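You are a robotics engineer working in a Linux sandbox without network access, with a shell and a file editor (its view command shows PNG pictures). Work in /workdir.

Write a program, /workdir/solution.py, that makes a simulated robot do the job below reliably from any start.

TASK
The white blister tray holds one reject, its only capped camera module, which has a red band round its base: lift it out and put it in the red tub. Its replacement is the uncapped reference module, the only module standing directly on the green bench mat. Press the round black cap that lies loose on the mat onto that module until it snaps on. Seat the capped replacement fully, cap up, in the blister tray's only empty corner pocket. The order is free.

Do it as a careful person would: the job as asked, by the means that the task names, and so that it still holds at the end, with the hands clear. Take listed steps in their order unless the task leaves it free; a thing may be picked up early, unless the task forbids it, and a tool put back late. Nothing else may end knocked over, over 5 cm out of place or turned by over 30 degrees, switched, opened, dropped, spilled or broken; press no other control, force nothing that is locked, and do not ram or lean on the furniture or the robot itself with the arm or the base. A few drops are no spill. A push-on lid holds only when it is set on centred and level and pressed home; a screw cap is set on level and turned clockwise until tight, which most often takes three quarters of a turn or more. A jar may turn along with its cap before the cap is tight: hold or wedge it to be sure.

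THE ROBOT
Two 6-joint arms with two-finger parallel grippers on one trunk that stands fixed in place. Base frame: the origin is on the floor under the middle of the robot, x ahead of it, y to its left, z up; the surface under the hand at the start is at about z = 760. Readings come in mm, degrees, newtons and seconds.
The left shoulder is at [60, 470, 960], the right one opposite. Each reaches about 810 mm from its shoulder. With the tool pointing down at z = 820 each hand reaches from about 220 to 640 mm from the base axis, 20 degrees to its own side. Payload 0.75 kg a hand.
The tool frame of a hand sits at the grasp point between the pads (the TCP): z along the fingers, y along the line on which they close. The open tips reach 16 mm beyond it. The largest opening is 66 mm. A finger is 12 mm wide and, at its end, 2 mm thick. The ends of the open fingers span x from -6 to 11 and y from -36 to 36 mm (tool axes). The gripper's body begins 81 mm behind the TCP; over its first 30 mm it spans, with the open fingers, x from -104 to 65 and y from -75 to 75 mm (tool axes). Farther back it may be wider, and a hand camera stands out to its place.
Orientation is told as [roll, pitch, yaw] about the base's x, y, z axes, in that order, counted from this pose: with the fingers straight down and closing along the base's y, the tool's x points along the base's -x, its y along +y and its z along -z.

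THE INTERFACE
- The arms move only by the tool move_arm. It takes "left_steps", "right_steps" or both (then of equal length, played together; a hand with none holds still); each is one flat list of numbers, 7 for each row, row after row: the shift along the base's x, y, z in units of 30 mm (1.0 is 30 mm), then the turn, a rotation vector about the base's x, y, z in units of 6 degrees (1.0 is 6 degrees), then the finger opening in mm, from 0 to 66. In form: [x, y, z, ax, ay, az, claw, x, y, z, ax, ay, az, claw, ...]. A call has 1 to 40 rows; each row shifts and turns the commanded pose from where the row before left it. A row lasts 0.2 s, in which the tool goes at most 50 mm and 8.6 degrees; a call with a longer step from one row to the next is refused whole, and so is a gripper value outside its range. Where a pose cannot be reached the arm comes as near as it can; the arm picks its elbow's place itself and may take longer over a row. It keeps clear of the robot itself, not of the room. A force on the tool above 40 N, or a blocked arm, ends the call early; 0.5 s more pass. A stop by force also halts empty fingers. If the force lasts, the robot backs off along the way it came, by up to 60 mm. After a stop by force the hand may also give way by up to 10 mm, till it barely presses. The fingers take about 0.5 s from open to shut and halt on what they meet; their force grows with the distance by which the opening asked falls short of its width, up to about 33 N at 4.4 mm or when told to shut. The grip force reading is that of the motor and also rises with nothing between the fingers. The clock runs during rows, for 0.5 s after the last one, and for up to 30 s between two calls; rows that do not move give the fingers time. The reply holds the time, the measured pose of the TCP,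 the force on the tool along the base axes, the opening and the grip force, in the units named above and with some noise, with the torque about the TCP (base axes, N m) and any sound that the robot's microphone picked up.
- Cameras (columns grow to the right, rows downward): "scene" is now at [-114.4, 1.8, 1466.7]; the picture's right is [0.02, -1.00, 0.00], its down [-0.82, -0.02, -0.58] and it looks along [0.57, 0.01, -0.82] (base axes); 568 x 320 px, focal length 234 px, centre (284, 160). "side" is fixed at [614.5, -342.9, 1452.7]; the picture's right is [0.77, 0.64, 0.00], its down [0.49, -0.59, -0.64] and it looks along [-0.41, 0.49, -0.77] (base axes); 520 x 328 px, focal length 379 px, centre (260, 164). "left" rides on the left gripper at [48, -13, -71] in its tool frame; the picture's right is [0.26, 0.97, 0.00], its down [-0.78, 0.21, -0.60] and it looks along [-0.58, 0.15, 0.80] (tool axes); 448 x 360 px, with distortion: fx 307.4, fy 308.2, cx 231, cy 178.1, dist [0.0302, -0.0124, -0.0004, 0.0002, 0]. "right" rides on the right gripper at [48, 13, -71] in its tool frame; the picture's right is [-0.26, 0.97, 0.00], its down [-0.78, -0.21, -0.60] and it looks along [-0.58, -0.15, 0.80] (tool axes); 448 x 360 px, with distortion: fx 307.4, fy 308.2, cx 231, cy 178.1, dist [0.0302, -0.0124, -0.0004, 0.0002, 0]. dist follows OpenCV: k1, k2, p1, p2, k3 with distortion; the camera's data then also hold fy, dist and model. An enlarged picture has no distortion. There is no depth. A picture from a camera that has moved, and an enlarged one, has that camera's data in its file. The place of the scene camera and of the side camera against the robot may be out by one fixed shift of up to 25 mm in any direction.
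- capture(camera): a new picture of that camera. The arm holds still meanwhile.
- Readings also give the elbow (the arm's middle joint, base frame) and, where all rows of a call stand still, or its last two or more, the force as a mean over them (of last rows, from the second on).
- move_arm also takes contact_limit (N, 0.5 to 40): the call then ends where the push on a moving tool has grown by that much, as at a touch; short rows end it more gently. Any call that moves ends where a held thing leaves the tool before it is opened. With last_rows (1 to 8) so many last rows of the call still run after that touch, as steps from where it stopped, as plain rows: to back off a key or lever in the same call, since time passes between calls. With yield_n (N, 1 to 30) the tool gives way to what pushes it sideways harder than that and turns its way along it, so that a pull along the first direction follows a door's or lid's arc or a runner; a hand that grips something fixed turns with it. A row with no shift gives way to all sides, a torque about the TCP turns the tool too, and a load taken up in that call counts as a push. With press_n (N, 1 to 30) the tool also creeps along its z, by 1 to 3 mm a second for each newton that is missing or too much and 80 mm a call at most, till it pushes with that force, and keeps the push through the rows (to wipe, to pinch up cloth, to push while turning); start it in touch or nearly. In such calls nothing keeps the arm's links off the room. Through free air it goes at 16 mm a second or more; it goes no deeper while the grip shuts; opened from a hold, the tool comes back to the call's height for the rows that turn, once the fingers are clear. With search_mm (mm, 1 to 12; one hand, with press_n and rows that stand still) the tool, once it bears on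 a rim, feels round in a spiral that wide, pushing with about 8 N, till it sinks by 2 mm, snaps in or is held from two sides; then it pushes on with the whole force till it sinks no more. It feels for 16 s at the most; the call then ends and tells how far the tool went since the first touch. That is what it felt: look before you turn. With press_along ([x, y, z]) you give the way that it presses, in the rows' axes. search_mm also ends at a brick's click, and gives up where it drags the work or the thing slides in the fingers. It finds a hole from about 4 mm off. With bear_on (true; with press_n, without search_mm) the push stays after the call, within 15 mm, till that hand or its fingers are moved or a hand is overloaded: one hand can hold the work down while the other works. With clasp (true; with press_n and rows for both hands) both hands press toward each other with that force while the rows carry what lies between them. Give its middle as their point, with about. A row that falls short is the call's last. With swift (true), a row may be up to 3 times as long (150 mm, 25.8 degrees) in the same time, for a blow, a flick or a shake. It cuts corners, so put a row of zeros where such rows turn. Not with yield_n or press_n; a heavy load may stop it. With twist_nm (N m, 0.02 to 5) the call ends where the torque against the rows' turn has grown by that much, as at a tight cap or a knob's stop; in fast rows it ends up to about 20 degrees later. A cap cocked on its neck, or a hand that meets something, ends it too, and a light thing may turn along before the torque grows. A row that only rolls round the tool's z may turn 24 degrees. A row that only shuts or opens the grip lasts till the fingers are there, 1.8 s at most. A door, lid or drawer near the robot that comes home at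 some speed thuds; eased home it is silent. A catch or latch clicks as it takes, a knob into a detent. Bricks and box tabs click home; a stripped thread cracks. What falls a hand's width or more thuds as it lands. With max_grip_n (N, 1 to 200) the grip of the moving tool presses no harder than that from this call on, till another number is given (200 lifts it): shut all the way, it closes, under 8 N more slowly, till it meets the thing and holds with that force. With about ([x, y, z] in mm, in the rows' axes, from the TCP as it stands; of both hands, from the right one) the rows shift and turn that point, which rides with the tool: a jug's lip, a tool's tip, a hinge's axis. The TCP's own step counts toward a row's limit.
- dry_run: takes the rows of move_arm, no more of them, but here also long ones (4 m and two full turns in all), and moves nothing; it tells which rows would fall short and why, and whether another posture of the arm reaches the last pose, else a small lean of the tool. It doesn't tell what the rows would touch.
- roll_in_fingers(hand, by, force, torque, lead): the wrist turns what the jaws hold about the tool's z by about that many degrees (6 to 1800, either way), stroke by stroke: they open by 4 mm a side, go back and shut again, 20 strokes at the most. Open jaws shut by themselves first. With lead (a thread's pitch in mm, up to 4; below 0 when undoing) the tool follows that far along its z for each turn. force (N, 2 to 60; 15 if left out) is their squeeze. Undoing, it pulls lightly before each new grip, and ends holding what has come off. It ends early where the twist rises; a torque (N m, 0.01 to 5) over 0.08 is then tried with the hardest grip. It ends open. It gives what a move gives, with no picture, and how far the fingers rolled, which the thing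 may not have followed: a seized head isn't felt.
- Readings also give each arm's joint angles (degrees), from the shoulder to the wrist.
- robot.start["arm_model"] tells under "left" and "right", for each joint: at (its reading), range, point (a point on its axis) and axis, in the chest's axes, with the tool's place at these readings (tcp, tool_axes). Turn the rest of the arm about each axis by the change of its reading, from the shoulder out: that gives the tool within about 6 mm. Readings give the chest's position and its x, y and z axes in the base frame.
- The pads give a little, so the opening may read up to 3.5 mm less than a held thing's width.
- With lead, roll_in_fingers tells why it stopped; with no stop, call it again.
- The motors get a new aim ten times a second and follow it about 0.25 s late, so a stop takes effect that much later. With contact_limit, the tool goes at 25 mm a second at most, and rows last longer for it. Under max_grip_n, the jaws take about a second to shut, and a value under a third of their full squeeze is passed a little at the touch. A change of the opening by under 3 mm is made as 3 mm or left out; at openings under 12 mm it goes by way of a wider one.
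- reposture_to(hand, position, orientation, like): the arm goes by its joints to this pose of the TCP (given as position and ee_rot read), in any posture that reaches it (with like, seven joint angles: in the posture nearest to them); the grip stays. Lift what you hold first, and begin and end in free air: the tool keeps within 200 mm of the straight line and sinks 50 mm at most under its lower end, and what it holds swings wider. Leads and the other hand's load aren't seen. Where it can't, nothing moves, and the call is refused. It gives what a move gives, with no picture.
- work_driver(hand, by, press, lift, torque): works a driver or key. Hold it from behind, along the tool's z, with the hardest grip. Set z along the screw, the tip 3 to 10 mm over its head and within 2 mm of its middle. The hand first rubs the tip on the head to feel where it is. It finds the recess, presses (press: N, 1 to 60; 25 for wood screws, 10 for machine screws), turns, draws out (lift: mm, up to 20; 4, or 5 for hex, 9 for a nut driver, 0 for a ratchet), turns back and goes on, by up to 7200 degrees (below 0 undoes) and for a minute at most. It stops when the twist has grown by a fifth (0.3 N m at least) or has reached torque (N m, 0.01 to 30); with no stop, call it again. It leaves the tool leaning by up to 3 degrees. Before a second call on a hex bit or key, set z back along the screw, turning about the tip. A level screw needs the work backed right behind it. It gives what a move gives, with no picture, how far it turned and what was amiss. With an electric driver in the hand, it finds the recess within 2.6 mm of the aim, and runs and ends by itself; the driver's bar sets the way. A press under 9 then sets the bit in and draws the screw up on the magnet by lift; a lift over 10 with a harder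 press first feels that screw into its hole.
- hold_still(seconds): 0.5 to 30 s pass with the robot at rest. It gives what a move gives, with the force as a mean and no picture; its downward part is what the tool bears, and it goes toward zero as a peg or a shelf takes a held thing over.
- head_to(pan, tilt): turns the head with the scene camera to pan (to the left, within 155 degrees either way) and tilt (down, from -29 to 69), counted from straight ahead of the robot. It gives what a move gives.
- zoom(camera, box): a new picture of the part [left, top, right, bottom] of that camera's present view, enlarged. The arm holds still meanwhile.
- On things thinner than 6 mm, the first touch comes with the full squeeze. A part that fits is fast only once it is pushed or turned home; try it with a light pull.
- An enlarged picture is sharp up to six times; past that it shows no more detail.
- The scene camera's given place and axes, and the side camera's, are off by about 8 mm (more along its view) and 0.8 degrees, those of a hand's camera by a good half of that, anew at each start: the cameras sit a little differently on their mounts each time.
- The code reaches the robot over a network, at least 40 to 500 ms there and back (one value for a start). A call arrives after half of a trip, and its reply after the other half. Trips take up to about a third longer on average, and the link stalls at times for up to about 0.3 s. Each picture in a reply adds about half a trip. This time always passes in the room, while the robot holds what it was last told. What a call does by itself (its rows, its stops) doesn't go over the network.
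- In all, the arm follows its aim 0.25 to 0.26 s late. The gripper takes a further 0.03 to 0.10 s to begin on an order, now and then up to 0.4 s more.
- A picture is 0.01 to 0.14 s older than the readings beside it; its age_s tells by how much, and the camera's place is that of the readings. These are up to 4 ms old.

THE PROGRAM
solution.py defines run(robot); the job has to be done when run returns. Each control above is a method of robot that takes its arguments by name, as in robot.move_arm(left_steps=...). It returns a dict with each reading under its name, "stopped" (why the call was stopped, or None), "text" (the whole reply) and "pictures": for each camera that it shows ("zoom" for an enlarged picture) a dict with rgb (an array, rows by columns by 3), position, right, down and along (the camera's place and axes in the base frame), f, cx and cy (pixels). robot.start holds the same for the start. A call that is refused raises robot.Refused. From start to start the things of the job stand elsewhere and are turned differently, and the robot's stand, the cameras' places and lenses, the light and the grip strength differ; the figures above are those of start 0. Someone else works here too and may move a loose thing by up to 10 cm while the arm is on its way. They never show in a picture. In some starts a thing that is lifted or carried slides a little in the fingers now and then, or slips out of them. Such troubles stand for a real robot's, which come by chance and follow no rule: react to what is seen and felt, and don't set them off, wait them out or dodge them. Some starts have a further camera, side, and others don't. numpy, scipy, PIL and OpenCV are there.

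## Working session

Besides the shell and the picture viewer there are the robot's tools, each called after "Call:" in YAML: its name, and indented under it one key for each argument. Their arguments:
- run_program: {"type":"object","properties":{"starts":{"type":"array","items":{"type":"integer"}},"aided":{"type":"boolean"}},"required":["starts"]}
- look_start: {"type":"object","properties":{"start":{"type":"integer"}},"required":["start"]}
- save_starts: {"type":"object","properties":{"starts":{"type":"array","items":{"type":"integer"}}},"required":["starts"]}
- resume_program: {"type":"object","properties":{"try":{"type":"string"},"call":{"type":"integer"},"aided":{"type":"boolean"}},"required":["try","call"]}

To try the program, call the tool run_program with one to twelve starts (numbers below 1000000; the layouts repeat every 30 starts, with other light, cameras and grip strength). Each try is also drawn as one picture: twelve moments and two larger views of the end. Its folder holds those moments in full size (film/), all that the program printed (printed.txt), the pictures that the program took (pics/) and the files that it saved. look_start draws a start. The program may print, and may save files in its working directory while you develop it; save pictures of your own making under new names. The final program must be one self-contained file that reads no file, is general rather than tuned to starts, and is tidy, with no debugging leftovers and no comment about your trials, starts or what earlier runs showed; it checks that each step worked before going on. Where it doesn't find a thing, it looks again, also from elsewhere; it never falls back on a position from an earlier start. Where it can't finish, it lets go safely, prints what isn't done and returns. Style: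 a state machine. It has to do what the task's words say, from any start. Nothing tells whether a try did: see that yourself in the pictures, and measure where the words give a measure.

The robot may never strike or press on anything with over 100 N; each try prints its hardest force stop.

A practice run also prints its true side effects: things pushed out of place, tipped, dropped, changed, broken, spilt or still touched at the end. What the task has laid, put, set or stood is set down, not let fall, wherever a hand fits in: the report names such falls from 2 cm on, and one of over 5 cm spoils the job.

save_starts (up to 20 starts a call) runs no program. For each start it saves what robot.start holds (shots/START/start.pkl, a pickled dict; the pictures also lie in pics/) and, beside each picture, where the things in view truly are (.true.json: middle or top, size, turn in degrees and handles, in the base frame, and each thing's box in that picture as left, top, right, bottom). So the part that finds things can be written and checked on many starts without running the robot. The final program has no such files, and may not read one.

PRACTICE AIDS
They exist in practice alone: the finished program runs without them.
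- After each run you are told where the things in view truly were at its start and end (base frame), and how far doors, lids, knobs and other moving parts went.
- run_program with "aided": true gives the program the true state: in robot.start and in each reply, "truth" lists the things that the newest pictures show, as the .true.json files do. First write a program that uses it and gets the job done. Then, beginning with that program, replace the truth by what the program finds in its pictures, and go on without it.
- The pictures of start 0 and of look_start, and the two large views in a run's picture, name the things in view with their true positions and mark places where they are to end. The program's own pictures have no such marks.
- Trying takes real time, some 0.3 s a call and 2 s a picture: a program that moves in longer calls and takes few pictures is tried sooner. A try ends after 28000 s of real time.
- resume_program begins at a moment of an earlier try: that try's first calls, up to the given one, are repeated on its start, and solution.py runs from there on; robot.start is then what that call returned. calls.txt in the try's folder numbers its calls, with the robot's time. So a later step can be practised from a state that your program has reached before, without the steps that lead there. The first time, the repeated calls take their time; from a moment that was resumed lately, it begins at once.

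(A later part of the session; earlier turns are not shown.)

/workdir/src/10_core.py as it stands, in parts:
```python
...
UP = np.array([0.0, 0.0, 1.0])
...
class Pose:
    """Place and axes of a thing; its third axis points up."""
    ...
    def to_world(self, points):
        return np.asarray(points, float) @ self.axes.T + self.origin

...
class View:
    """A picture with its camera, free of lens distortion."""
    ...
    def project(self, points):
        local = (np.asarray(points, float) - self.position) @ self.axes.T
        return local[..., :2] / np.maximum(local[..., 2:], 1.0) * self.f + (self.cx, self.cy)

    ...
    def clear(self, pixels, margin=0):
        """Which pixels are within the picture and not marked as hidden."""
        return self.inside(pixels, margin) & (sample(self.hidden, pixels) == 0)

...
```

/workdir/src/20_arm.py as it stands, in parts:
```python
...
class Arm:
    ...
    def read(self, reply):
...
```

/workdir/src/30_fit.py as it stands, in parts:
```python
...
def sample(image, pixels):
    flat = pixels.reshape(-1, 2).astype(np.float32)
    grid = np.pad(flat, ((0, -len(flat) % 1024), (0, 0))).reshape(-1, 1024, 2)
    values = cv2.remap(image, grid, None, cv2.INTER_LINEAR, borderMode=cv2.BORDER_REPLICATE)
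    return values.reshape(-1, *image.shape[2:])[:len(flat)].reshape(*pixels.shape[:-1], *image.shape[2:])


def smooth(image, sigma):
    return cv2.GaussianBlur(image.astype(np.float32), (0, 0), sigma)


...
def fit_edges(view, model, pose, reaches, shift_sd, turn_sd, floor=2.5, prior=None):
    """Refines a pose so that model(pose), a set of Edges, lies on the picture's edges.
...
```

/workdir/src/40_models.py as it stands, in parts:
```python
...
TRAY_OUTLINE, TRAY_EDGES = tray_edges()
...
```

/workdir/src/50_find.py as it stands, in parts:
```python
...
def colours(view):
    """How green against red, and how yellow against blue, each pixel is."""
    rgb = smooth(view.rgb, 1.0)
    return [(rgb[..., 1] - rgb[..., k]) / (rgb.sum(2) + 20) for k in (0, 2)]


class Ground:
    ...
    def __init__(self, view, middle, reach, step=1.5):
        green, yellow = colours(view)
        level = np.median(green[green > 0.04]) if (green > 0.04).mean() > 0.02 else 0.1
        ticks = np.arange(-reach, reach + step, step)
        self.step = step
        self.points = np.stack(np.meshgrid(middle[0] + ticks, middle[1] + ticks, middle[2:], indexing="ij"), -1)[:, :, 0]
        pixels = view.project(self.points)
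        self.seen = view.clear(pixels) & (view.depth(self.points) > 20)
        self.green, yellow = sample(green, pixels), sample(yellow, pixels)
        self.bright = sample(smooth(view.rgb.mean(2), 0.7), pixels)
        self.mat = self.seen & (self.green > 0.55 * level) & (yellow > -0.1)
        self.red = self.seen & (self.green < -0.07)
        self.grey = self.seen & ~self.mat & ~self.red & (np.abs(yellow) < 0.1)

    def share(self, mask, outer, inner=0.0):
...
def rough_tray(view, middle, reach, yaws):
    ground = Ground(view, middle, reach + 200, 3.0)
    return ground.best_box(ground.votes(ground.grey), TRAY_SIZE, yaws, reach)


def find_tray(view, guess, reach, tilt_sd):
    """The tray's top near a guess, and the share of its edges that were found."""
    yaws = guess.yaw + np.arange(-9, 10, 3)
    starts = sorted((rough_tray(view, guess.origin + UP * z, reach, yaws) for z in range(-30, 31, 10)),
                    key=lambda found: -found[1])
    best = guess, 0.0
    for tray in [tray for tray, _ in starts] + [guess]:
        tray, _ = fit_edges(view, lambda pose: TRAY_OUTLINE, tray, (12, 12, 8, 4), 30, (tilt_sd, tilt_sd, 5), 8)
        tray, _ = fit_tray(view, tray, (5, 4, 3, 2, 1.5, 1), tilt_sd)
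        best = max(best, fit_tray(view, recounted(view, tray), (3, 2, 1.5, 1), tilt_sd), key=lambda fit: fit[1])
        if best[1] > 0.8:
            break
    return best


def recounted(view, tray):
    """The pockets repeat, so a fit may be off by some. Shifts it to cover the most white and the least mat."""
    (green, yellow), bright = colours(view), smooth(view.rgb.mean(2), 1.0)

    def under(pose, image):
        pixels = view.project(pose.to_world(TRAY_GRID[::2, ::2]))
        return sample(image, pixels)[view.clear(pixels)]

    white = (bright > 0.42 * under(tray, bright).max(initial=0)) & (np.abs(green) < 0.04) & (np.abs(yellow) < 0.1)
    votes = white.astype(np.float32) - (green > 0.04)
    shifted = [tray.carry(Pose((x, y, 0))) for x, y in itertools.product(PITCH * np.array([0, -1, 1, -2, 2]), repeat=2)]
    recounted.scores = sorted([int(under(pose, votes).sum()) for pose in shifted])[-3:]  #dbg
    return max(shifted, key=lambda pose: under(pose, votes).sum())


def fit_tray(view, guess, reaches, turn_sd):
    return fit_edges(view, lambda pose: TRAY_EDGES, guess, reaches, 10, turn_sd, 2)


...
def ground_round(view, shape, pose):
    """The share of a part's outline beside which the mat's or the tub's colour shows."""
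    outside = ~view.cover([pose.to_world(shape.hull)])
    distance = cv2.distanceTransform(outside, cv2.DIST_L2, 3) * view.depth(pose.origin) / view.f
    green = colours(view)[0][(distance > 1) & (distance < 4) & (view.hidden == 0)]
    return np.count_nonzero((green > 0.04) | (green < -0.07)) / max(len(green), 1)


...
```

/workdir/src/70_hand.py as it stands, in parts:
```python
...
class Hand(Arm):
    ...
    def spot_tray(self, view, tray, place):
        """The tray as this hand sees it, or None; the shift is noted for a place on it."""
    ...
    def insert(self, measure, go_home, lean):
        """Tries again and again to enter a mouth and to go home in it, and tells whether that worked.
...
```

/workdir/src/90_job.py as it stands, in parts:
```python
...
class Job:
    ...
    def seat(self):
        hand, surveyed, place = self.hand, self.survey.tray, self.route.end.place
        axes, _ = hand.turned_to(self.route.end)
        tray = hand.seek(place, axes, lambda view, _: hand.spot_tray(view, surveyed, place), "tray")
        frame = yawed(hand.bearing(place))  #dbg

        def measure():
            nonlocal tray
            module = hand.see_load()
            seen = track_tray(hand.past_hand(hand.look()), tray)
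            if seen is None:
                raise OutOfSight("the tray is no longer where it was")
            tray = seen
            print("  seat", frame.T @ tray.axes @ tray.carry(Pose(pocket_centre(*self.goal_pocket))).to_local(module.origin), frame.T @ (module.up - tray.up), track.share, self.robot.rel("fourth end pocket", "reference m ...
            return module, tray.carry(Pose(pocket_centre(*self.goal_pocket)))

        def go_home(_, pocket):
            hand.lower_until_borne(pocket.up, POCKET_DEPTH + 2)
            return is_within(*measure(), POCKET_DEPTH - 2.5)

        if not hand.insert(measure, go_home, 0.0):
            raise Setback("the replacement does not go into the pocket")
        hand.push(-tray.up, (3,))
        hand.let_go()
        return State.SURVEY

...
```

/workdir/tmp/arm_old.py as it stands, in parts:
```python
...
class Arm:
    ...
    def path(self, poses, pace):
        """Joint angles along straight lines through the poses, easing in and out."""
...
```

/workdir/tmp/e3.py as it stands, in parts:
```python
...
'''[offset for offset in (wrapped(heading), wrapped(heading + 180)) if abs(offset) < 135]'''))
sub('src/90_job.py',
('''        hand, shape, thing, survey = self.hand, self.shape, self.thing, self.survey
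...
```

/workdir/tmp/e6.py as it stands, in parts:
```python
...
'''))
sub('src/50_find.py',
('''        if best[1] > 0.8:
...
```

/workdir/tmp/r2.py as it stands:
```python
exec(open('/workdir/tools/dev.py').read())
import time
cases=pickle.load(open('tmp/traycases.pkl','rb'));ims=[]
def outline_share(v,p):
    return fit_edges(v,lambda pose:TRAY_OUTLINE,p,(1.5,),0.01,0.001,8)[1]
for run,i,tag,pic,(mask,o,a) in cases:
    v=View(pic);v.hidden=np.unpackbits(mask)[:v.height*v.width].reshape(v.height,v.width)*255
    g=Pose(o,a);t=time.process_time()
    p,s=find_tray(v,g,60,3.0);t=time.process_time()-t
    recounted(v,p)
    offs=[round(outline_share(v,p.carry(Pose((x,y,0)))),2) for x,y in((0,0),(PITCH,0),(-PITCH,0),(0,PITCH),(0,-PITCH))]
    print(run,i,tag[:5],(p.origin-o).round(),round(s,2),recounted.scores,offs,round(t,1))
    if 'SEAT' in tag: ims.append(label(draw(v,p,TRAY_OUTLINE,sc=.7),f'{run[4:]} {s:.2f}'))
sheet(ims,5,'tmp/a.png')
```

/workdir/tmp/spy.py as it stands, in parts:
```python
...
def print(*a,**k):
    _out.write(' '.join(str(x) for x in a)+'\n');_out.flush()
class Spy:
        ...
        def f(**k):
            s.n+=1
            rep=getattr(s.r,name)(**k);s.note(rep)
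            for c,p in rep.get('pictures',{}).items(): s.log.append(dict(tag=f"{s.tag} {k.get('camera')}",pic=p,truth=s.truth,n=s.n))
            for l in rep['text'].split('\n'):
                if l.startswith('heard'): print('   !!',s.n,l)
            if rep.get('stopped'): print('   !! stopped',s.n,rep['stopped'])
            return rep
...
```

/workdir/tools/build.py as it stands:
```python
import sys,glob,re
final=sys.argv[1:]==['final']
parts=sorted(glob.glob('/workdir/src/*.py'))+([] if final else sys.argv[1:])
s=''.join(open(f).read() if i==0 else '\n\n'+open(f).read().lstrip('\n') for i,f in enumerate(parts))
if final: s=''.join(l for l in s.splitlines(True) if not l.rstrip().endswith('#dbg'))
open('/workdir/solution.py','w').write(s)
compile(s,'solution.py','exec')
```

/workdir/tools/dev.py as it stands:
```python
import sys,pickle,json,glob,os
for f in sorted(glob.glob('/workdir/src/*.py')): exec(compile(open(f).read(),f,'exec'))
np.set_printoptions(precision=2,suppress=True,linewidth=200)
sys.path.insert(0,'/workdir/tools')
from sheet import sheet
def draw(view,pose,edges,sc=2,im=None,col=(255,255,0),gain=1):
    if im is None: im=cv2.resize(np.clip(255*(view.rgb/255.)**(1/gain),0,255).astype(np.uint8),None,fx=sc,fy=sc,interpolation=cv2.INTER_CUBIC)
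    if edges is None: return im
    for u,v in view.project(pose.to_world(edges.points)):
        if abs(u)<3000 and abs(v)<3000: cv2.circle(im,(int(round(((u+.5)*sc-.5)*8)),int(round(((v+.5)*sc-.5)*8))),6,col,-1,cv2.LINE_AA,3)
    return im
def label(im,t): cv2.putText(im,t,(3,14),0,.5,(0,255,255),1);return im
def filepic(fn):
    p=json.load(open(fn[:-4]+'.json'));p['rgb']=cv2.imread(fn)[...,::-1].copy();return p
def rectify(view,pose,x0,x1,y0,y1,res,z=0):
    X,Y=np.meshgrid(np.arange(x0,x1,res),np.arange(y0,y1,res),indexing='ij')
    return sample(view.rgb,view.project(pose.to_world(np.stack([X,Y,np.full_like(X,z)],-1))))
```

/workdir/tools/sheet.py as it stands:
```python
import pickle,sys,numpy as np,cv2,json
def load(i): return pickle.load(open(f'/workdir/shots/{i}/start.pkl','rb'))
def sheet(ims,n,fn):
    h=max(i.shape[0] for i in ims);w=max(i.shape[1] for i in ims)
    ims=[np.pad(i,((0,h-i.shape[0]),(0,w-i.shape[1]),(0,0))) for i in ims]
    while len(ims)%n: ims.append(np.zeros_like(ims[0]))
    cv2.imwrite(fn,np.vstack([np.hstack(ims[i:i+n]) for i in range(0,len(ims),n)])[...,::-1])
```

View /workdir/tmp/a.png

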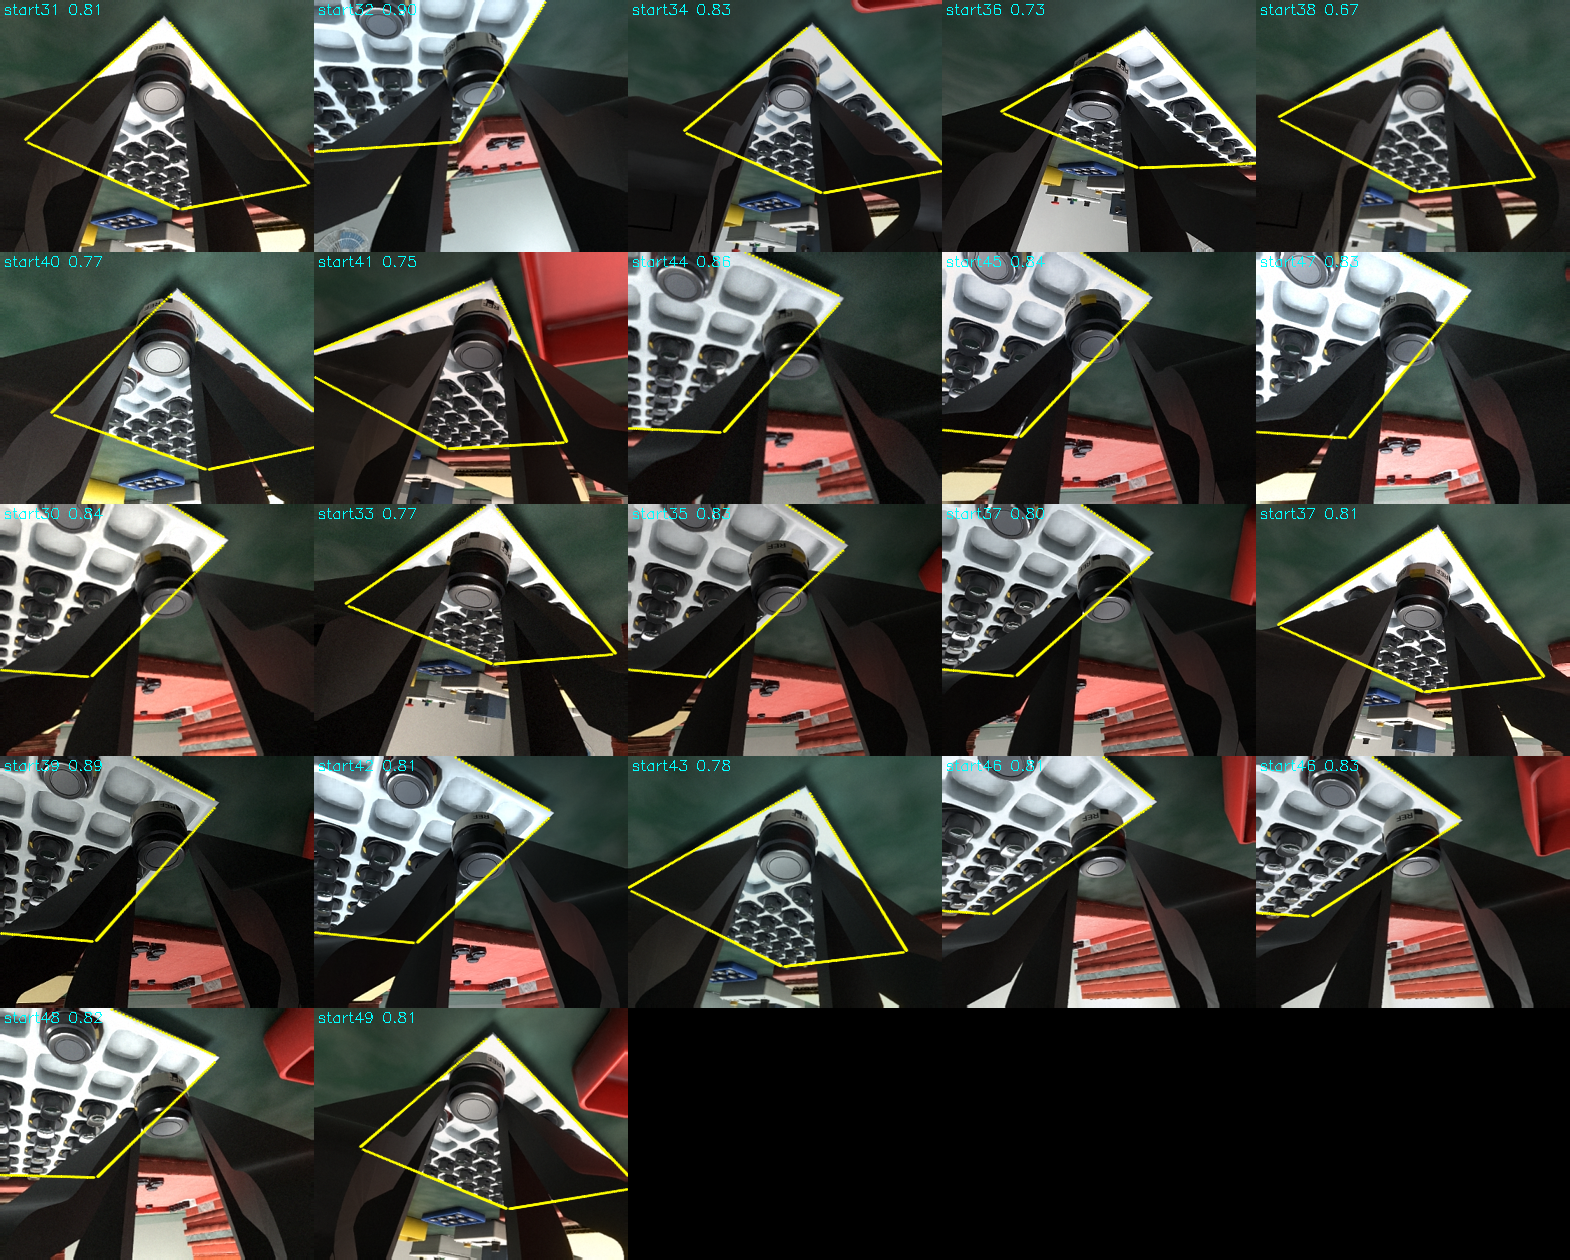

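```bash
cd /workdir; grep -n "tray \[\|cand\|==" runs/030_start43/log.txt | cut -c1-170 | tail -22; cat > tmp/r3.py <<'E'
exec(open('/workdir/tools/dev.py').read())
cases=pickle.load(open('tmp/traycases.pkl','rb'));ims=[]
for run,i,tag,pic,(mask,o,a) in cases:
    v=View(pic);v.hidden=np.unpackbits(mask)[:v.height*v.width].reshape(v.height,v.width)*255
    g,y=colours(v);b=smooth(v.rgb.mean(2),1.0);ok=v.hidden==0
    if 'SEAT' in tag: continue
    top=np.percentile(b[ok],98);w=ok&(b>0.55*top)&(b<0.85*top)&(g>-0.07)&(np.abs(y)<.1)
    mat=ok&(g>0.06)
    fin=(v.hidden>0)
    print(run,tag,'white g/y',np.percentile(g[w],(10,50,90)).round(3)*100,(np.median(y[w])*100).round(1),'mat g',np.percentile(g[mat],(10,50,90))*100,'y',(np.median(y[mat])*100).round(1),'fin',(np.median(g[fin])*100).round(1),(np.median(y[fin])*100).round(1),'top',round(top))
    if run[-2:] in('43','40','31'): ims.append(v.rgb)
sheet(ims,4,'tmp/a.png')
E
python3 tmp/r3.py
```

```text
10:== PICK_UP t=6
12:  cand loose cap [ 419.09  280.95  768.00] [ 414.50  282.70  768.88] [ 0.00 -0.04  1.00] 0.98
22:== PRESS_CAP t=27
23:  cand uncapped module [ 462.91  234.73  776.43] [ 469.95  232.17  766.58] [-0.01 -0.04  1.00] 0.87
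40:== SURVEY t=58
47:== PICK_UP t=62
48:  cand capped module [ 473.61  231.76  774.84] [ 469.18  233.16  767.51] [ 0.00 -0.04  1.00] 1.0
58:== SEAT t=82
59:  tray [493.88 -22.22 772.71] [-0.02 -0.04  1.00] [-330, -800, -689, -764, -1029, -1173, -375, -826, -598] 0.78
79:== SURVEY t=111
87:== PICK_UP t=115
88:  tray [499.68 -21.81 774.60] [-0.02 -0.04  1.00] [-233, -1222, -242, -643, -1512, -641, -373, -1274, -412] 0.88
89:  cand capped module [ 382.72    1.14  775.05] [ 380.66    3.63  767.09] [-0.02 -0.04  1.00] 0.96
100:== RECOVER t=140
101:== LET_GO t=142
102:== SURVEY t=145
109:== PICK_UP t=149
110:  tray [499.47 -21.85 774.64] [-0.02 -0.04  1.00] [-364, -1385, -394, -770, -1674, -794, -498, -1401, -546] 0.88
111:  cand capped module [ 382.51    1.10  775.14] [ 380.06    4.52  767.21] [-0.02 -0.04  1.00] 0.94
120:== DISCARD t=174
129:== SURVEY t=194
136:== FINISH t=197
029_start31 PICK_UP right white g/y [1.  1.4 2.7] 0.9 mat g [ 7.13 10.46 14.  ] y 3.5 fin 0.1 1.4 top 194
029_start32 PICK_UP right white g/y [-1.   2.9  3.6] -1.4 mat g [ 8.53 11.17 14.23] y 2.4 fin 2.1 0.4 top 250
029_start34 PICK_UP right white g/y [0.5 1.5 2.7] -0.5 mat g [ 7.02  9.38 12.35] y 4.0 fin -1.2 1.9 top 236
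029_start36 PICK_UP right white g/y [-0.5 -0.3  1. ] 0.3 mat g [ 6.76  8.44 11.99] y 2.4 fin -1.2 0.1 top 239
029_start38 PICK_UP left white g/y [0.1 0.9 1.9] -0.3 mat g [ 7.28 10.13 12.25] y 4.7 fin -1.3 1.7 top 240
029_start38 PICK_UP left white g/y [0.1 0.9 1.9] -0.2 mat g [ 7.3  10.17 12.32] y 4.7 fin -1.2 1.7 top 225
029_start40 PICK_UP right white g/y [2.2 3.6 5.1] -0.2 mat g [ 7.76 11.02 15.35] y 2.3 fin 1.3 0.7 top 247
029_start41 PICK_UP right white g/y [0.6 1.8 2.3] -1.0 mat g [ 6.9   9.74 14.86] y 3.5 fin -1.0 1.7 top 196
029_start44 PICK_UP right white g/y [0.1 1.4 1.9] -0.6 mat g [ 7.53 10.13 13.34] y 4.1 fin -0.5 1.7 top 233
029_start45 PICK_UP right white g/y [-2.4  1.   1.6] -1.2 mat g [ 7.13  9.66 14.08] y 3.1 fin -0.9 0.7 top 210
029_start47 PICK_UP right white g/y [0.7 1.9 2.9] -1.1 mat g [ 8.11 10.36 14.  ] y 2.9 fin 0.8 0.6 top 254
030_start30 PICK_UP right white g/y [-1.2 -0.2  0.4] 0.9 mat g [ 6.46  8.37 12.47] y 5.8 fin -2.5 3.1 top 250
030_start30 PICK_UP right white g/y [-1.2 -0.2  0.3] 0.9 mat g [ 6.45  8.32 12.36] y 5.8 fin -2.5 3.1 top 250
030_start33 PICK_UP right white g/y [-0.7 -0.2  1.4] 2.3 mat g [ 7.03  9.38 12.83] y 5.1 fin -1.1 2.6 top 224
030_start35 PICK_UP right white g/y [-0.5  0.4  1.2] 0.1 mat g [ 6.49  8.34 12.15] y 4.5 fin -2.5 2.9 top 235
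030_start37 PICK_UP left white g/y [-0.9 -0.7  0.7] 1.4 mat g [ 6.7   8.49 11.44] y 4.4 fin -3.7 1.8 top 233
030_start37 PICK_UP right white g/y [0.4 1.4 2.2] -0.6 mat g [ 6.69  8.51 13.21] y 3.8 fin -1.5 1.7 top 217
030_start39 PICK_UP right white g/y [-2.   1.4  1.8] 0.2 mat g [ 7.37  9.65 13.73] y 5.2 fin -0.8 2.8 top 209
030_start42 PICK_UP right white g/y [0.9 2.8 3.5] -1.2 mat g [ 8.32 10.89 14.52] y 3.0 fin 1.2 1.0 top 250
030_start43 PICK_UP left white g/y [2.4 2.8 4. ] 1.1 mat g [ 7.99 11.8  14.64] y 4.8 fin 1.9 1.8 top 246
030_start43 PICK_UP left white g/y [2.4 2.9 4.1] 0.8 mat g [ 7.96 11.91 14.88] y 4.9 fin 1.8 1.8 top 228
030_start46 PICK_UP right white g/y [-2.2  1.5  2.2] -0.6 mat g [ 7.48  9.97 12.43] y 3.5 fin -0.9 2.0 top 250
030_start48 PICK_UP right white g/y [-0.2  0.8  1.8] 0.1 mat g [ 7.31  9.69 12.28] y 4.8 fin -1.4 3.1 top 254
030_start49 PICK_UP right white g/y [-0.7  0.4  1.1] 0.2 mat g [ 6.72  8.82 11.57] y 5.5 fin -1.3 2.1 top 224
030_start49 PICK_UP right white g/y [-0.7 -0.4  0.6] 1.5 mat g [ 6.72  9.01 11.83] y 5.4 fin -1.4 2.1 top 225
```

View /workdir/tmp/a.png

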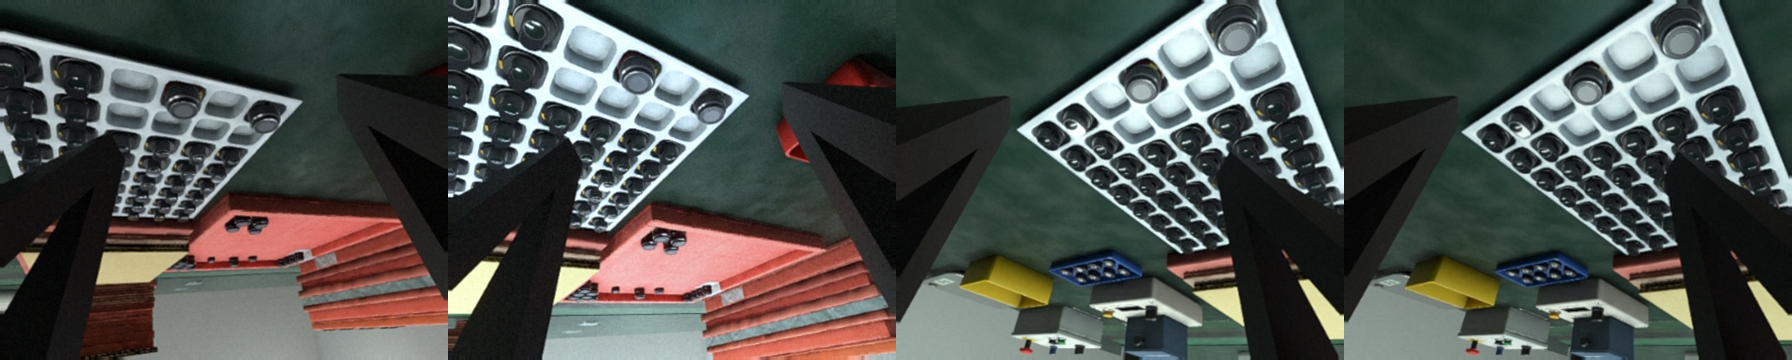

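```bash
cd /workdir; grep -n "colours(\|\.green" src/*.py; python3 - <<'E'
import sys;sys.path.insert(0,'tools');from ed import sub
sub('src/50_find.py',('''    """How green against red, and how yellow against blue, each pixel is."""
    rgb = smooth(view.rgb, 1.0)
    return [(rgb[..., 1] - rgb[..., k]) / (rgb.sum(2) + 20) for k in (0, 2)]
''','''    """Which pixels have the mat's green, which are red, and which are grey, from black to white."""
    rgb = smooth(view.rgb, 1.0)
    green, yellow = ((rgb[..., 1] - rgb[..., k]) / (rgb.sum(2) + 20) for k in (0, 2))
    level = np.median(green[green > 0.05]) if (green > 0.05).mean() > 0.02 else 0.1
    mat, red = (green > 0.55 * max(level, 0.075)) & (yellow > -0.1), green < -0.07
    return np.dstack([mat, red, ~mat & ~red & (np.abs(yellow) < 0.1)]).astype(np.float32)
'''),('''        green, yellow = colours(view)
        level = np.median(green[green > 0.04]) if (green > 0.04).mean() > 0.02 else 0.1
''',''),('''        self.green, yellow = sample(green, pixels), sample(yellow, pixels)
''',''),('''        self.mat = self.seen & (self.green > 0.55 * level) & (yellow > -0.1)
        self.red = self.seen & (self.green < -0.07)
        self.grey = self.seen & ~self.mat & ~self.red & (np.abs(yellow) < 0.1)
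''','''        self.mat, self.red, self.grey = self.seen & (np.moveaxis(sample(colours(view), pixels), 2, 0) > 0.5)
'''),('''    (green, yellow), bright = colours(view), smooth(view.rgb.mean(2), 1.0)
''','''    (mat, _, grey), bright = np.moveaxis(colours(view), 2, 0), smooth(view.rgb.mean(2), 1.0)
'''),('''    white = (bright > 0.42 * under(tray, bright).max(initial=0)) & (np.abs(green) < 0.04) & (np.abs(yellow) < 0.1)
    votes = white.astype(np.float32) - (green > 0.04)
''','''    votes = grey * (bright > 0.42 * under(tray, bright).max(initial=0)) - mat
'''),('''    green = colours(view)[0][(distance > 1) & (distance < 4) & (view.hidden == 0)]
    return np.count_nonzero((green > 0.04) | (green < -0.07)) / max(len(green), 1)
''','''    beside = colours(view)[(distance > 1) & (distance < 4) & (view.hidden == 0)]
    return beside[:, :2].sum() / max(len(beside), 1)
'''))
E
python3 tmp/r2.py | cut -c1-120
```

```text
src/50_find.py:7:def colours(view):
src/50_find.py:17:        green, yellow = colours(view)
src/50_find.py:24:        self.green, yellow = sample(green, pixels), sample(yellow, pixels)
src/50_find.py:26:        self.mat = self.seen & (self.green > 0.55 * level) & (yellow > -0.1)
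src/50_find.py:27:        self.red = self.seen & (self.green < -0.07)
src/50_find.py:110:    (green, yellow), bright = colours(view), smooth(view.rgb.mean(2), 1.0)
src/50_find.py:177:    green = colours(view)[0][(distance > 1) & (distance < 4) & (view.hidden == 0)]
029_start31 44 SEAT  [-6. -8.  1.] 0.81 [547, 653, 715] [0.71, 0.59, 0.49, 0.23, 0.1] 0.4
029_start31 65 PICK_ [ 11. -33.  -7.] 0.86 [1490, 1540, 1935] [0.94, 0.5, 0.64, 0.35, 0.5] 0.4
029_start32 36 SEAT  [ -1.   0. -17.] 0.64 [691, 727, 767] [1.0, 0.56, 0.97, 0.05, 0.0] 0.8
029_start32 57 PICK_ [-7. -1. -3.] 0.85 [1913, 2004, 2474] [0.94, 0.52, 0.75, 0.34, 0.47] 0.3
029_start34 64 SEAT  [ 4.  0. -5.] 0.83 [529, 742, 811] [0.83, 0.76, 0.6, 0.25, 0.12] 0.3
029_start34 85 PICK_ [  8. -12. -14.] 0.87 [1385, 1390, 1799] [0.99, 0.58, 0.61, 0.35, 0.51] 0.6
029_start36 36 SEAT  [ 16.  11. -10.] 0.73 [455, 617, 703] [0.76, 0.65, 0.48, 0.3, 0.07] 1.0
029_start36 69 PICK_ [ 8. -2.  0.] 0.85 [2082, 2199, 2628] [0.94, 0.45, 0.61, 0.44, 0.51] 0.3
029_start38 38 SEAT  [ 1. -4. -0.] 0.67 [609, 691, 792] [0.75, 0.52, 0.41, 0.26, 0.38] 0.9
029_start38 59 PICK_ [-1. -5.  1.] 0.85 [1637, 1702, 2166] [0.97, 0.62, 0.74, 0.48, 0.33] 0.4
029_start38 69 PICK_ [-0. -2.  2.] 0.85 [1602, 1666, 2130] [0.98, 0.61, 0.75, 0.46, 0.33] 0.4
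029_start40 45 SEAT  [11. 10. -8.] 0.77 [798, 946, 968] [0.68, 0.56, 0.51, 0.14, 0.0] 0.9
029_start40 66 PICK_ [  6. -12.  -3.] 0.87 [1362, 1462, 1882] [0.99, 0.51, 0.66, 0.29, 0.39] 0.5
029_start41 36 SEAT  [ 0. -3. -4.] 0.75 [514, 533, 621] [0.73, 0.23, 0.42, 0.39, 0.53] 0.9
029_start41 57 PICK_ [-26. -13.   1.] 0.84 [1274, 1358, 1641] [0.99, 0.5, 0.69, 0.29, 0.4] 0.3
029_start44 49 SEAT  [ 7. -6. -5.] 0.86 [796, 832, 916] [0.98, 0.03, 0.41, 0.34, 0.52] 0.6
029_start44 70 PICK_ [-2.  7. -0.] 0.82 [1858, 2046, 2528] [0.98, 0.54, 0.7, 0.39, 0.43] 0.3
029_start45 52 SEAT  [ 4. -6. -7.] 0.84 [451, 470, 541] [1.0, 0.31, 0.58, 0.29, 0.0] 0.5
029_start45 73 PICK_ [-4.  1. -3.] 0.85 [1591, 1734, 2152] [0.94, 0.57, 0.77, 0.32, 0.47] 0.4
029_start47 51 SEAT  [ 5. -1. -4.] 0.83 [574, 577, 651] [1.0, 0.39, 0.72, 0.23, 0.0] 0.5
029_start47 72 PICK_ [-2.  9. -0.] 0.85 [2045, 2223, 2741] [0.95, 0.53, 0.72, 0.37, 0.5] 0.3
030_start30 55 SEAT  [ 5.  3. -4.] 0.84 [623, 636, 704] [1.0, 0.21, 0.56, 0.25, 0.0] 0.7
030_start30 76 PICK_ [0. 2. 1.] 0.86 [1851, 1919, 2413] [0.95, 0.57, 0.75, 0.35, 0.46] 0.4
030_start30 86 PICK_ [0. 0. 0.] 0.85 [1853, 1922, 2415] [0.95, 0.57, 0.76, 0.34, 0.42] 0.3
030_start33 38 SEAT  [ 0. -8. -2.] 0.77 [304, 368, 457] [0.66, 0.47, 0.46, 0.34, 0.18] 1.0
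030_start33 59 PICK_ [-14.  -9.  -3.] 0.88 [1971, 1998, 2402] [0.95, 0.5, 0.74, 0.44, 0.5] 0.4
030_start35 37 SEAT  [-2.  0. -6.] 0.83 [445, 456, 541] [1.0, 0.32, 0.57, 0.26, 0.0] 0.6
030_start35 58 PICK_ [-4. -8. -4.] 0.84 [1505, 1556, 1969] [0.95, 0.46, 0.69, 0.33, 0.44] 0.4
030_start37 39 SEAT  [ -2.  -9. -11.] 0.8 [609, 632, 722] [1.0, 0.03, 0.41, 0.43, 0.42] 0.4
030_start37 72 PICK_ [-11. -10.  -5.] 0.81 [1165, 1445, 1973] [0.77, 0.52, 0.44, 0.45, 0.33] 0.3
030_start37 80 SEAT  [ -5. -11.   6.] 0.81 [474, 532, 717] [0.82, 0.64, 0.5, 0.29, 0.41] 0.4
030_start37 101 PICK_ [-11. -43. -10.] 0.86 [1289, 1399, 1746] [0.97, 0.53, 0.71, 0.24, 0.34] 0.3
030_start39 40 SEAT  [9. 9. 0.] 0.89 [515, 522, 609] [1.0, 0.33, 0.63, 0.28, 0.73] 0.5
030_start39 61 PICK_ [3. 9. 2.] 0.87 [1384, 1510, 1917] [0.96, 0.57, 0.76, 0.34, 0.48] 0.4
030_start42 47 SEAT  [-0.  8. -1.] 0.81 [549, 608, 718] [1.0, 0.37, 0.6, 0.32, 0.71] 0.5
030_start42 68 PICK_ [ 1. -3. -1.] 0.87 [1514, 1754, 2240] [0.99, 0.57, 0.72, 0.4, 0.54] 0.3
030_start43 38 SEAT  [-2. -5. -6.] 0.78 [532, 606, 660] [0.7, 0.45, 0.44, 0.21, 0.26] 0.9
030_start43 59 PICK_ [-1. -5.  0.] 0.88 [1524, 1637, 2130] [0.98, 0.61, 0.74, 0.45, 0.36] 0.3
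030_start43 69 PICK_ [-1. -6.  2.] 0.88 [1451, 1575, 2057] [0.97, 0.61, 0.76, 0.46, 0.36] 0.3
030_start46 39 SEAT  [3. 8. 7.] 0.81 [901, 944, 1045] [0.85, 0.0, 0.41, 0.49, 0.28] 0.8
030_start46 40 SEAT  [2. 8. 7.] 0.83 [1006, 1023, 1059] [0.91, 0.0, 0.28, 0.62, 0.52] 0.6
030_start46 61 PICK_ [ 9.  9. 10.] 0.87 [1952, 2090, 2606] [0.97, 0.52, 0.67, 0.41, 0.53] 0.3
030_start48 47 SEAT  [ 2. -1. -7.] 0.82 [1126, 1214, 1307] [0.95, 0.04, 0.46, 0.44, 0.62] 0.5
030_start48 68 PICK_ [-1. -6. -3.] 0.86 [1978, 2175, 2715] [0.99, 0.58, 0.7, 0.4, 0.54] 0.3
030_start49 66 SEAT  [ 6.  2. -8.] 0.81 [445, 660, 681] [0.7, 0.58, 0.5, 0.19, 0.0] 0.3
030_start49 99 PICK_ [  8.   5. -18.] 0.87 [1337, 1466, 1586] [0.92, 0.43, 0.49, 0.41, 0.6] 0.5
030_start49 100 PICK_ [ -1.   7. -23.] 0.91 [1866, 1968, 2420] [0.95, 0.61, 0.61, 0.31, 0.52] 0.3
```

```bash
cd /workdir; cat > tmp/r4.py <<'E'
exec(open('/workdir/tools/dev.py').read())
cases=pickle.load(open('tmp/traycases.pkl','rb'));ims=[]
for run,i,tag,pic,(mask,o,a) in cases:
    if not (run in('029_start32','029_start38','029_start36') and 'SEAT' in tag): continue
    v=View(pic);v.hidden=np.unpackbits(mask)[:v.height*v.width].reshape(v.height,v.width)*255
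    g=Pose(o,a)
    st=sorted((rough_tray(v, g.origin + UP * z, 60, g.yaw + np.arange(-9, 10, 3)) for z in range(-30, 31, 10)),key=lambda f:-f[1])
    print(run,i,'guess',o)
    for t,s in st+[(g,0)]:
        t1,_=fit_edges(v, lambda pose: TRAY_OUTLINE, t, (12, 12, 8, 4), 30, (3,3, 5), 8)
        t2,s2=fit_tray(v, t1, (5, 4, 3, 2, 1.5, 1), 3);t3,s3=fit_tray(v, recounted(v,t2), (3, 2, 1.5, 1), 3);t4,s4=fit_tray(v, t3, (5, 4, 3, 2, 1.5, 1), 3)
        print('   ',t.origin,round(t.yaw),round(s,2),t1.origin,t3.origin,t3.up,round(t3.yaw,1),round(s2,2),round(s3,2),round(s4,2))
    p,s=find_tray(v,g,60,3.0)
    ims.append(draw(v,p,TRAY_EDGES[v.clear(v.project(p.to_world(TRAY_EDGES.points)))],sc=1.3))
sheet(ims,3,'tmp/a.png')
E
python3 tmp/r4.py
```

```text
029_start32 36 guess [ 594.07 -231.28  778.6 ]
    [ 619.07 -212.28  748.6 ] -3 0.21 [ 641.81 -215.41  738.19] [ 609.86 -213.4   737.34] [-0.02 -0.04  1.  ] -6.0 0.36 0.37 0.36
    [ 610.07 -218.28  758.6 ] -3 0.21 [ 626.3  -224.12  751.95] [ 590.58 -221.85  753.92] [ 0.02 -0.    1.  ] -4.2 0.33 0.34 0.38
    [ 604.07 -227.28  768.6 ] -3 0.19 [ 601.48 -227.9   760.22] [ 593.53 -231.1   762.01] [ 0.02 -0.03  1.  ] -4.3 0.56 0.64 0.9
    [ 595.07 -233.28  778.6 ] -6 0.18 [ 603.66 -249.55  792.76] [ 569.68 -247.74  792.3 ] [0.06 0.04 1.  ] -2.7 0.47 0.5 0.51
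    [ 589.07 -242.28  788.6 ] -3 0.17 [ 594.32 -259.16  798.49] [ 527.89 -255.25  796.3 ] [ 0.02 -0.05  1.  ] -4.0 0.46 0.48 0.49
    [ 583.07 -251.28  798.6 ] -3 0.15 [ 531.09 -303.27  862.39] [ 605.66 -237.26  853.27] [0.06 0.01 1.  ] -5.7 0.0 0.16 0.25
    [ 571.07 -257.28  808.6 ] -3 0.14 [ 580.26 -268.74  808.5 ] [ 518.35 -262.    809.41] [-0.02 -0.01  1.  ] -6.2 0.5 0.55 0.56
    [ 594.07 -231.28  778.6 ] 0 0 [ 610.46 -247.13  781.71] [ 574.61 -244.11  784.19] [-0.01  0.02  1.  ] -6.0 0.43 0.47 0.49
029_start36 36 guess [ 535.18 -167.85  772.93]
    [ 548.18 -157.85  762.93] -1 0.33 [ 548.43 -153.55  768.9 ] [ 551.93 -156.83  765.56] [0.04 0.01 1.  ] 1.9 0.6 0.6 0.6
    [ 563.18 -166.85  742.93] 2 0.28 [ 561.77 -164.2   749.54] [ 561.2  -164.04  749.69] [ 0.04 -0.01  1.  ] 1.9 0.49 0.48 0.49
    [ 542.18 -151.85  772.93] 2 0.27 [ 552.45 -156.87  762.81] [ 551.62 -156.51  763.34] [ 0.04 -0.02  1.  ] 1.9 0.73 0.73 0.73
    [ 557.18 -160.85  752.93] 2 0.27 [ 561.67 -164.15  749.59] [ 561.25 -164.04  749.67] [ 0.04 -0.01  1.  ] 1.9 0.49 0.49 0.49
    [ 533.18 -148.85  782.93] -1 0.2 [ 546.24 -138.76  788.1 ] [570.99 -97.89 796.53] [-0.04 -0.09  1.  ] 5.6 0.38 0.27 0.27
    [ 533.18 -136.85  792.93] 5 0.15 [ 523.32 -140.54  798.71] [563.76 -68.94 795.86] [0.03 0.01 1.  ] 2.1 0.43 0.38 0.36
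    [ 527.18 -136.85  802.93] 2 0.14 [ 521.22 -140.92  799.16] [556.95 -75.12 789.09] [0.12 0.05 0.99] -1.2 0.4 0.29 0.35
    [ 535.18 -167.85  772.93] -1 0 [ 528.15 -162.99  774.19] [ 531.28 -160.08  772.99] [0.21 0.13 0.97] -3.3 0.44 0.45 0.45
029_start38 38 guess [553.83 -70.76 769.93]
    [542.83 -60.76 779.93] -3 0.28 [555.19 -74.63 769.59] [555.2  -74.79 769.47] [-0.01  0.01  1.  ] -0.6 0.67 0.67 0.67
    [545.83 -75.76 769.93] -6 0.24 [546.88 -75.6  769.76] [546.73 -76.08 769.1 ] [0.09 0.06 0.99] -2.5 0.41 0.4 0.41
    [566.83 -81.76 739.93] 0 0.22 [561.8  -84.01 744.62] [563.36 -84.17 743.14] [0.06 0.04 1.  ] -1.8 0.42 0.4 0.41
    [545.83 -87.76 759.93] -9 0.22 [546.94 -75.66 769.68] [546.74 -76.09 769.09] [0.09 0.06 0.99] -2.5 0.41 0.4 0.41
    [545.83 -48.76 789.93] 6 0.2 [557.66 -64.85 781.75] [557.29 -64.88 781.67] [-0.15 -0.13  0.98] 2.3 0.35 0.34 0.34
    [560.83 -78.76 749.93] 0 0.2 [569.43 -80.87 746.84] [568.78 -80.16 747.73] [-0.04 -0.02  1.  ] 0.3 0.43 0.43 0.43
    [542.83 -36.76 799.93] 9 0.15 [555.12 -74.55 769.69] [555.19 -74.79 769.47] [-0.01  0.01  1.  ] -0.6 0.67 0.67 0.67
    [553.83 -70.76 769.93] 0 0 [555.25 -74.65 769.54] [555.2  -74.79 769.47] [-0.01  0.01  1.  ] -0.6 0.67 0.67 0.67
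```

View /workdir/tmp/a.png

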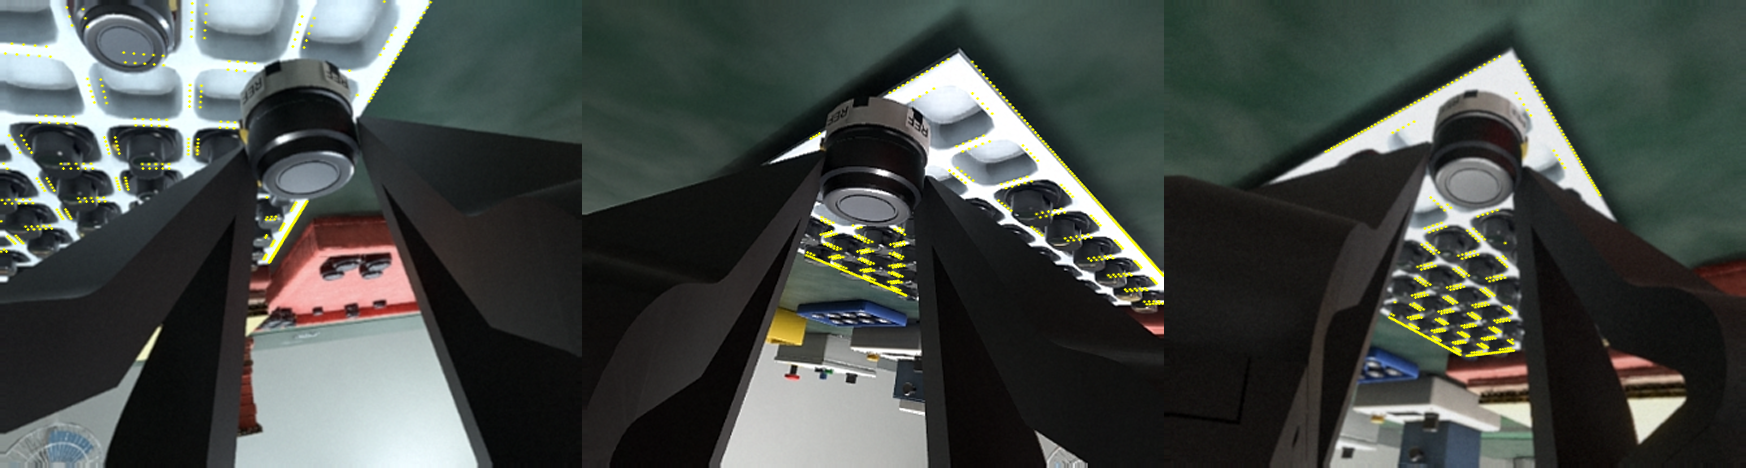

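```bash
cd /workdir; python3 - <<'E'
import sys;sys.path.insert(0,'tools');from ed import sub
sub('src/50_find.py',('''        tray, _ = fit_tray(view, tray, (5, 4, 3, 2, 1.5, 1), tilt_sd)
        best = max(best, fit_tray(view, recounted(view, tray), (3, 2, 1.5, 1), tilt_sd), key=lambda fit: fit[1])
''','''        tray = recounted(view, fit_tray(view, tray, (5, 4, 3, 2, 1.5), tilt_sd)[0])
        best = max(best, fit_tray(view, tray, (5, 4, 3, 2, 1.5, 1), tilt_sd), key=lambda fit: fit[1])
'''))
sub('src/90_job.py',('''hand.spot_tray(view, surveyed, place), "tray")''','''hand.spot_tray(view, surveyed, place), "tray", 38)'''))
E
python3 tmp/r2.py | awk '{print $1,$3,$0}' | python3 -c "
import sys,re
for l in sys.stdin:
    m=re.search(r'(start\d+) \d+ (\w+) +(\[.*?\]) ([\d.]+)',l);print(m.group(1)[5:],m.group(2)[:1],m.group(3),m.group(4),end=' | ')
"
```

```text
31 S [-6. -8.  1.] 0.81 | 31 P [ 11. -33.  -7.] 0.86 | 32 S [ -4.  -2. -15.] 0.9 | 32 P [-7. -1. -3.] 0.85 | 34 S [ 4.  0. -5.] 0.83 | 34 P [  8. -12. -14.] 0.87 | 36 S [ 16.  11. -10.] 0.74 | 36 P [ 8. -2.  0.] 0.85 | 38 S [ 1. -4. -0.] 0.67 | 38 P [-1. -5.  1.] 0.85 | 38 P [-0. -2.  2.] 0.85 | 40 S [11. 10. -8.] 0.77 | 40 P [  6. -12.  -3.] 0.87 | 41 S [ 0. -3. -4.] 0.74 | 41 P [-26. -13.   1.] 0.84 | 44 S [ 7. -6. -5.] 0.86 | 44 P [-2.  7. -0.] 0.82 | 45 S [ 4. -6. -7.] 0.84 | 45 P [-4.  1. -3.] 0.85 | 47 S [ 5. -1. -4.] 0.83 | 47 P [-2.  9. -0.] 0.85 | 30 S [ 5.  3. -4.] 0.84 | 30 P [0. 2. 1.] 0.86 | 30 P [-0.  0.  0.] 0.85 | 33 S [ 0. -8. -2.] 0.77 | 33 P [-14.  -9.  -3.] 0.88 | 35 S [-2.  0. -6.] 0.83 | 35 P [-4. -8. -4.] 0.84 | 37 S [ -2.  -9. -11.] 0.8 | 37 P [-11. -10.  -5.] 0.81 | 37 S [ -5. -11.   6.] 0.81 | 37 P [-11. -43. -10.] 0.86 | 39 S [9. 9. 0.] 0.9 | 39 P [3. 9. 2.] 0.87 | 42 S [-0.  8. -1.] 0.81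 | 42 P [ 1. -3. -1.] 0.88 | 43 S [-2. -5. -6.] 0.78 | 43 P [-1. -5.  0.] 0.88 | 43 P [-1. -6.  2.] 0.88 | 46 S [3. 8. 7.] 0.81 | 46 S [2. 8. 7.] 0.83 | 46 P [ 9.  9. 10.] 0.87 | 48 S [ 2. -1. -7.] 0.82 | 48 P [-1. -6. -3.] 0.86 | 49 S [ 6.  2. -8.] 0.8 | 49 P [  8.   5. -18.] 0.87 | 49 P [ -1.   7. -23.] 0.91 | 
```

```bash
cd /workdir; python3 tools/build.py final; awk 'length>120{print FILENAME": "FNR": "length": "$0}' solution.py; python3 - <<'E'
import ast,re,collections
s=open('/workdir/solution.py').read();t=ast.parse(s)
names=collections.Counter(re.findall(r'[A-Za-z_]\w*',s))
for n in ast.walk(t):
    if isinstance(n,(ast.FunctionDef,ast.ClassDef)) and names[n.name]<2: print('unused',n.name)
    if isinstance(n,ast.Name) and isinstance(n.ctx,ast.Store) and names[n.id]<2: print('unused var',n.id)
    if isinstance(n,ast.Attribute) and isinstance(n.ctx,ast.Store) and names[n.attr]<2: print('unused attr',n.attr)
for f in ast.walk(t):
    if isinstance(f,ast.FunctionDef):
        loads={n.id for n in ast.walk(f) if isinstance(n,ast.Name) and isinstance(n.ctx,ast.Load)}
        for n in ast.walk(f):
            if isinstance(n,ast.Name) and isinstance(n.ctx,ast.Store) and n.id not in loads and n.id!='_': print('local',f.name,n.id)
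        for a in f.args.args:
            if a.arg not in loads and a.arg not in('self','_'): print('arg',f.name,a.arg)
E
wc solution.py
```

```text
solution.py: 611: 122:                 parts.append(Edges.line(out * radius + UP * (low + 0.4), out * radius + UP * (high - 0.4), out, ANY, 1.0))
solution.py: 639: 124: MODULE = Shape("uncapped module", BASE_OUTLINE + BARREL_OUTLINE, BASE_OUTLINE[::4] + BARREL_OUTLINE[1:], True, module_edges)
solution.py: 641: 121: REPLACEMENT = Shape("capped replacement", *CAPPED_FORM, lambda eye: Edges.join([seated_cap_edges(eye), band_edges(eye)]))
solution.py: 683: 130: TRAY_GRID = np.stack(np.meshgrid(*(np.arange(-side / 2, side / 2, 1.5) for side in TRAY_SIZE), [0.0], indexing="ij"), -1)[:, :, 0]
solution.py: 766: 121:         self.points = np.stack(np.meshgrid(middle[0] + ticks, middle[1] + ticks, middle[2:], indexing="ij"), -1)[:, :, 0]
solution.py: 1058: 127:             boxes.append((self.tub.carry(Pose(out * side * TUB_SIZE[axis] / 2)), np.where(out[:2], 2.0, TUB_SIZE), TUB_HEIGHT))
solution.py: 1309: 127:         room = min(4.7 if abs(pose.up[2]) > 0.9 else 7.0, (pose.to_world(grip.origin) - shape.underside(pose))[2] - sunk - 0.5)
solution.py: 1312: 126:         pinch = Pose(TIP - UP * max(1.0, (room - HALF_TIP * math.sin(tilt)) / math.cos(tilt)), turn((0, math.atan2(x, z), 0)))
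solution.py: 1326: 121:         handle, target = self.close_in(self.camera.carry(self.fingers).carry(pinch), pose.carry(grip), measure, (20, 10))
solution.py: 1509: 132:             (first_cost, first), (last_cost, last) = (best_stance(hand, places, tilt, survey) for places in ([start], [end, start]))
solution.py: 1521: 124:             cost = (offset / 70) ** 2 + ((tilt - 16) / 40) ** 2 + crowding(stance, obstacles, survey) + strain(hand, stance)
solution.py: 1639: 129:             return self.carry(CAPPED, self.whereabouts(CAPPED, survey.things), survey.pocket_floor(self.goal_pocket), State.SEAT)
solution.py: 1645: 127:         filled = sorted((pocket for pocket in np.ndindex(ROWS, COLUMNS) if not pockets.is_empty(pocket)), key=pockets.cap_grey)
solution.py: 1658: 133:         for thing in [thing for thing in things if thing.shape is shape] + unclear + [Thing(place, seen=False) for place in guesses]:
solution.py: 1671: 123:         elif self.lost_at is None and upright_route(self.hands, module.foot, module.foot, self.survey).cost > CRAMPED_COST:
solution.py: 1680: 124:         things = [thing for thing in survey.things if flat_distance(thing.foot, survey.pocket_floor(self.goal_pocket)) > 22]
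solution.py: 1818: 127:             self.route.end = min(ends, key=lambda end: strain(hand, end) + flat_distance(end.place, here) / 50, default=stance)
unused __getitem__
 1848 10256 88735 solution.py
```

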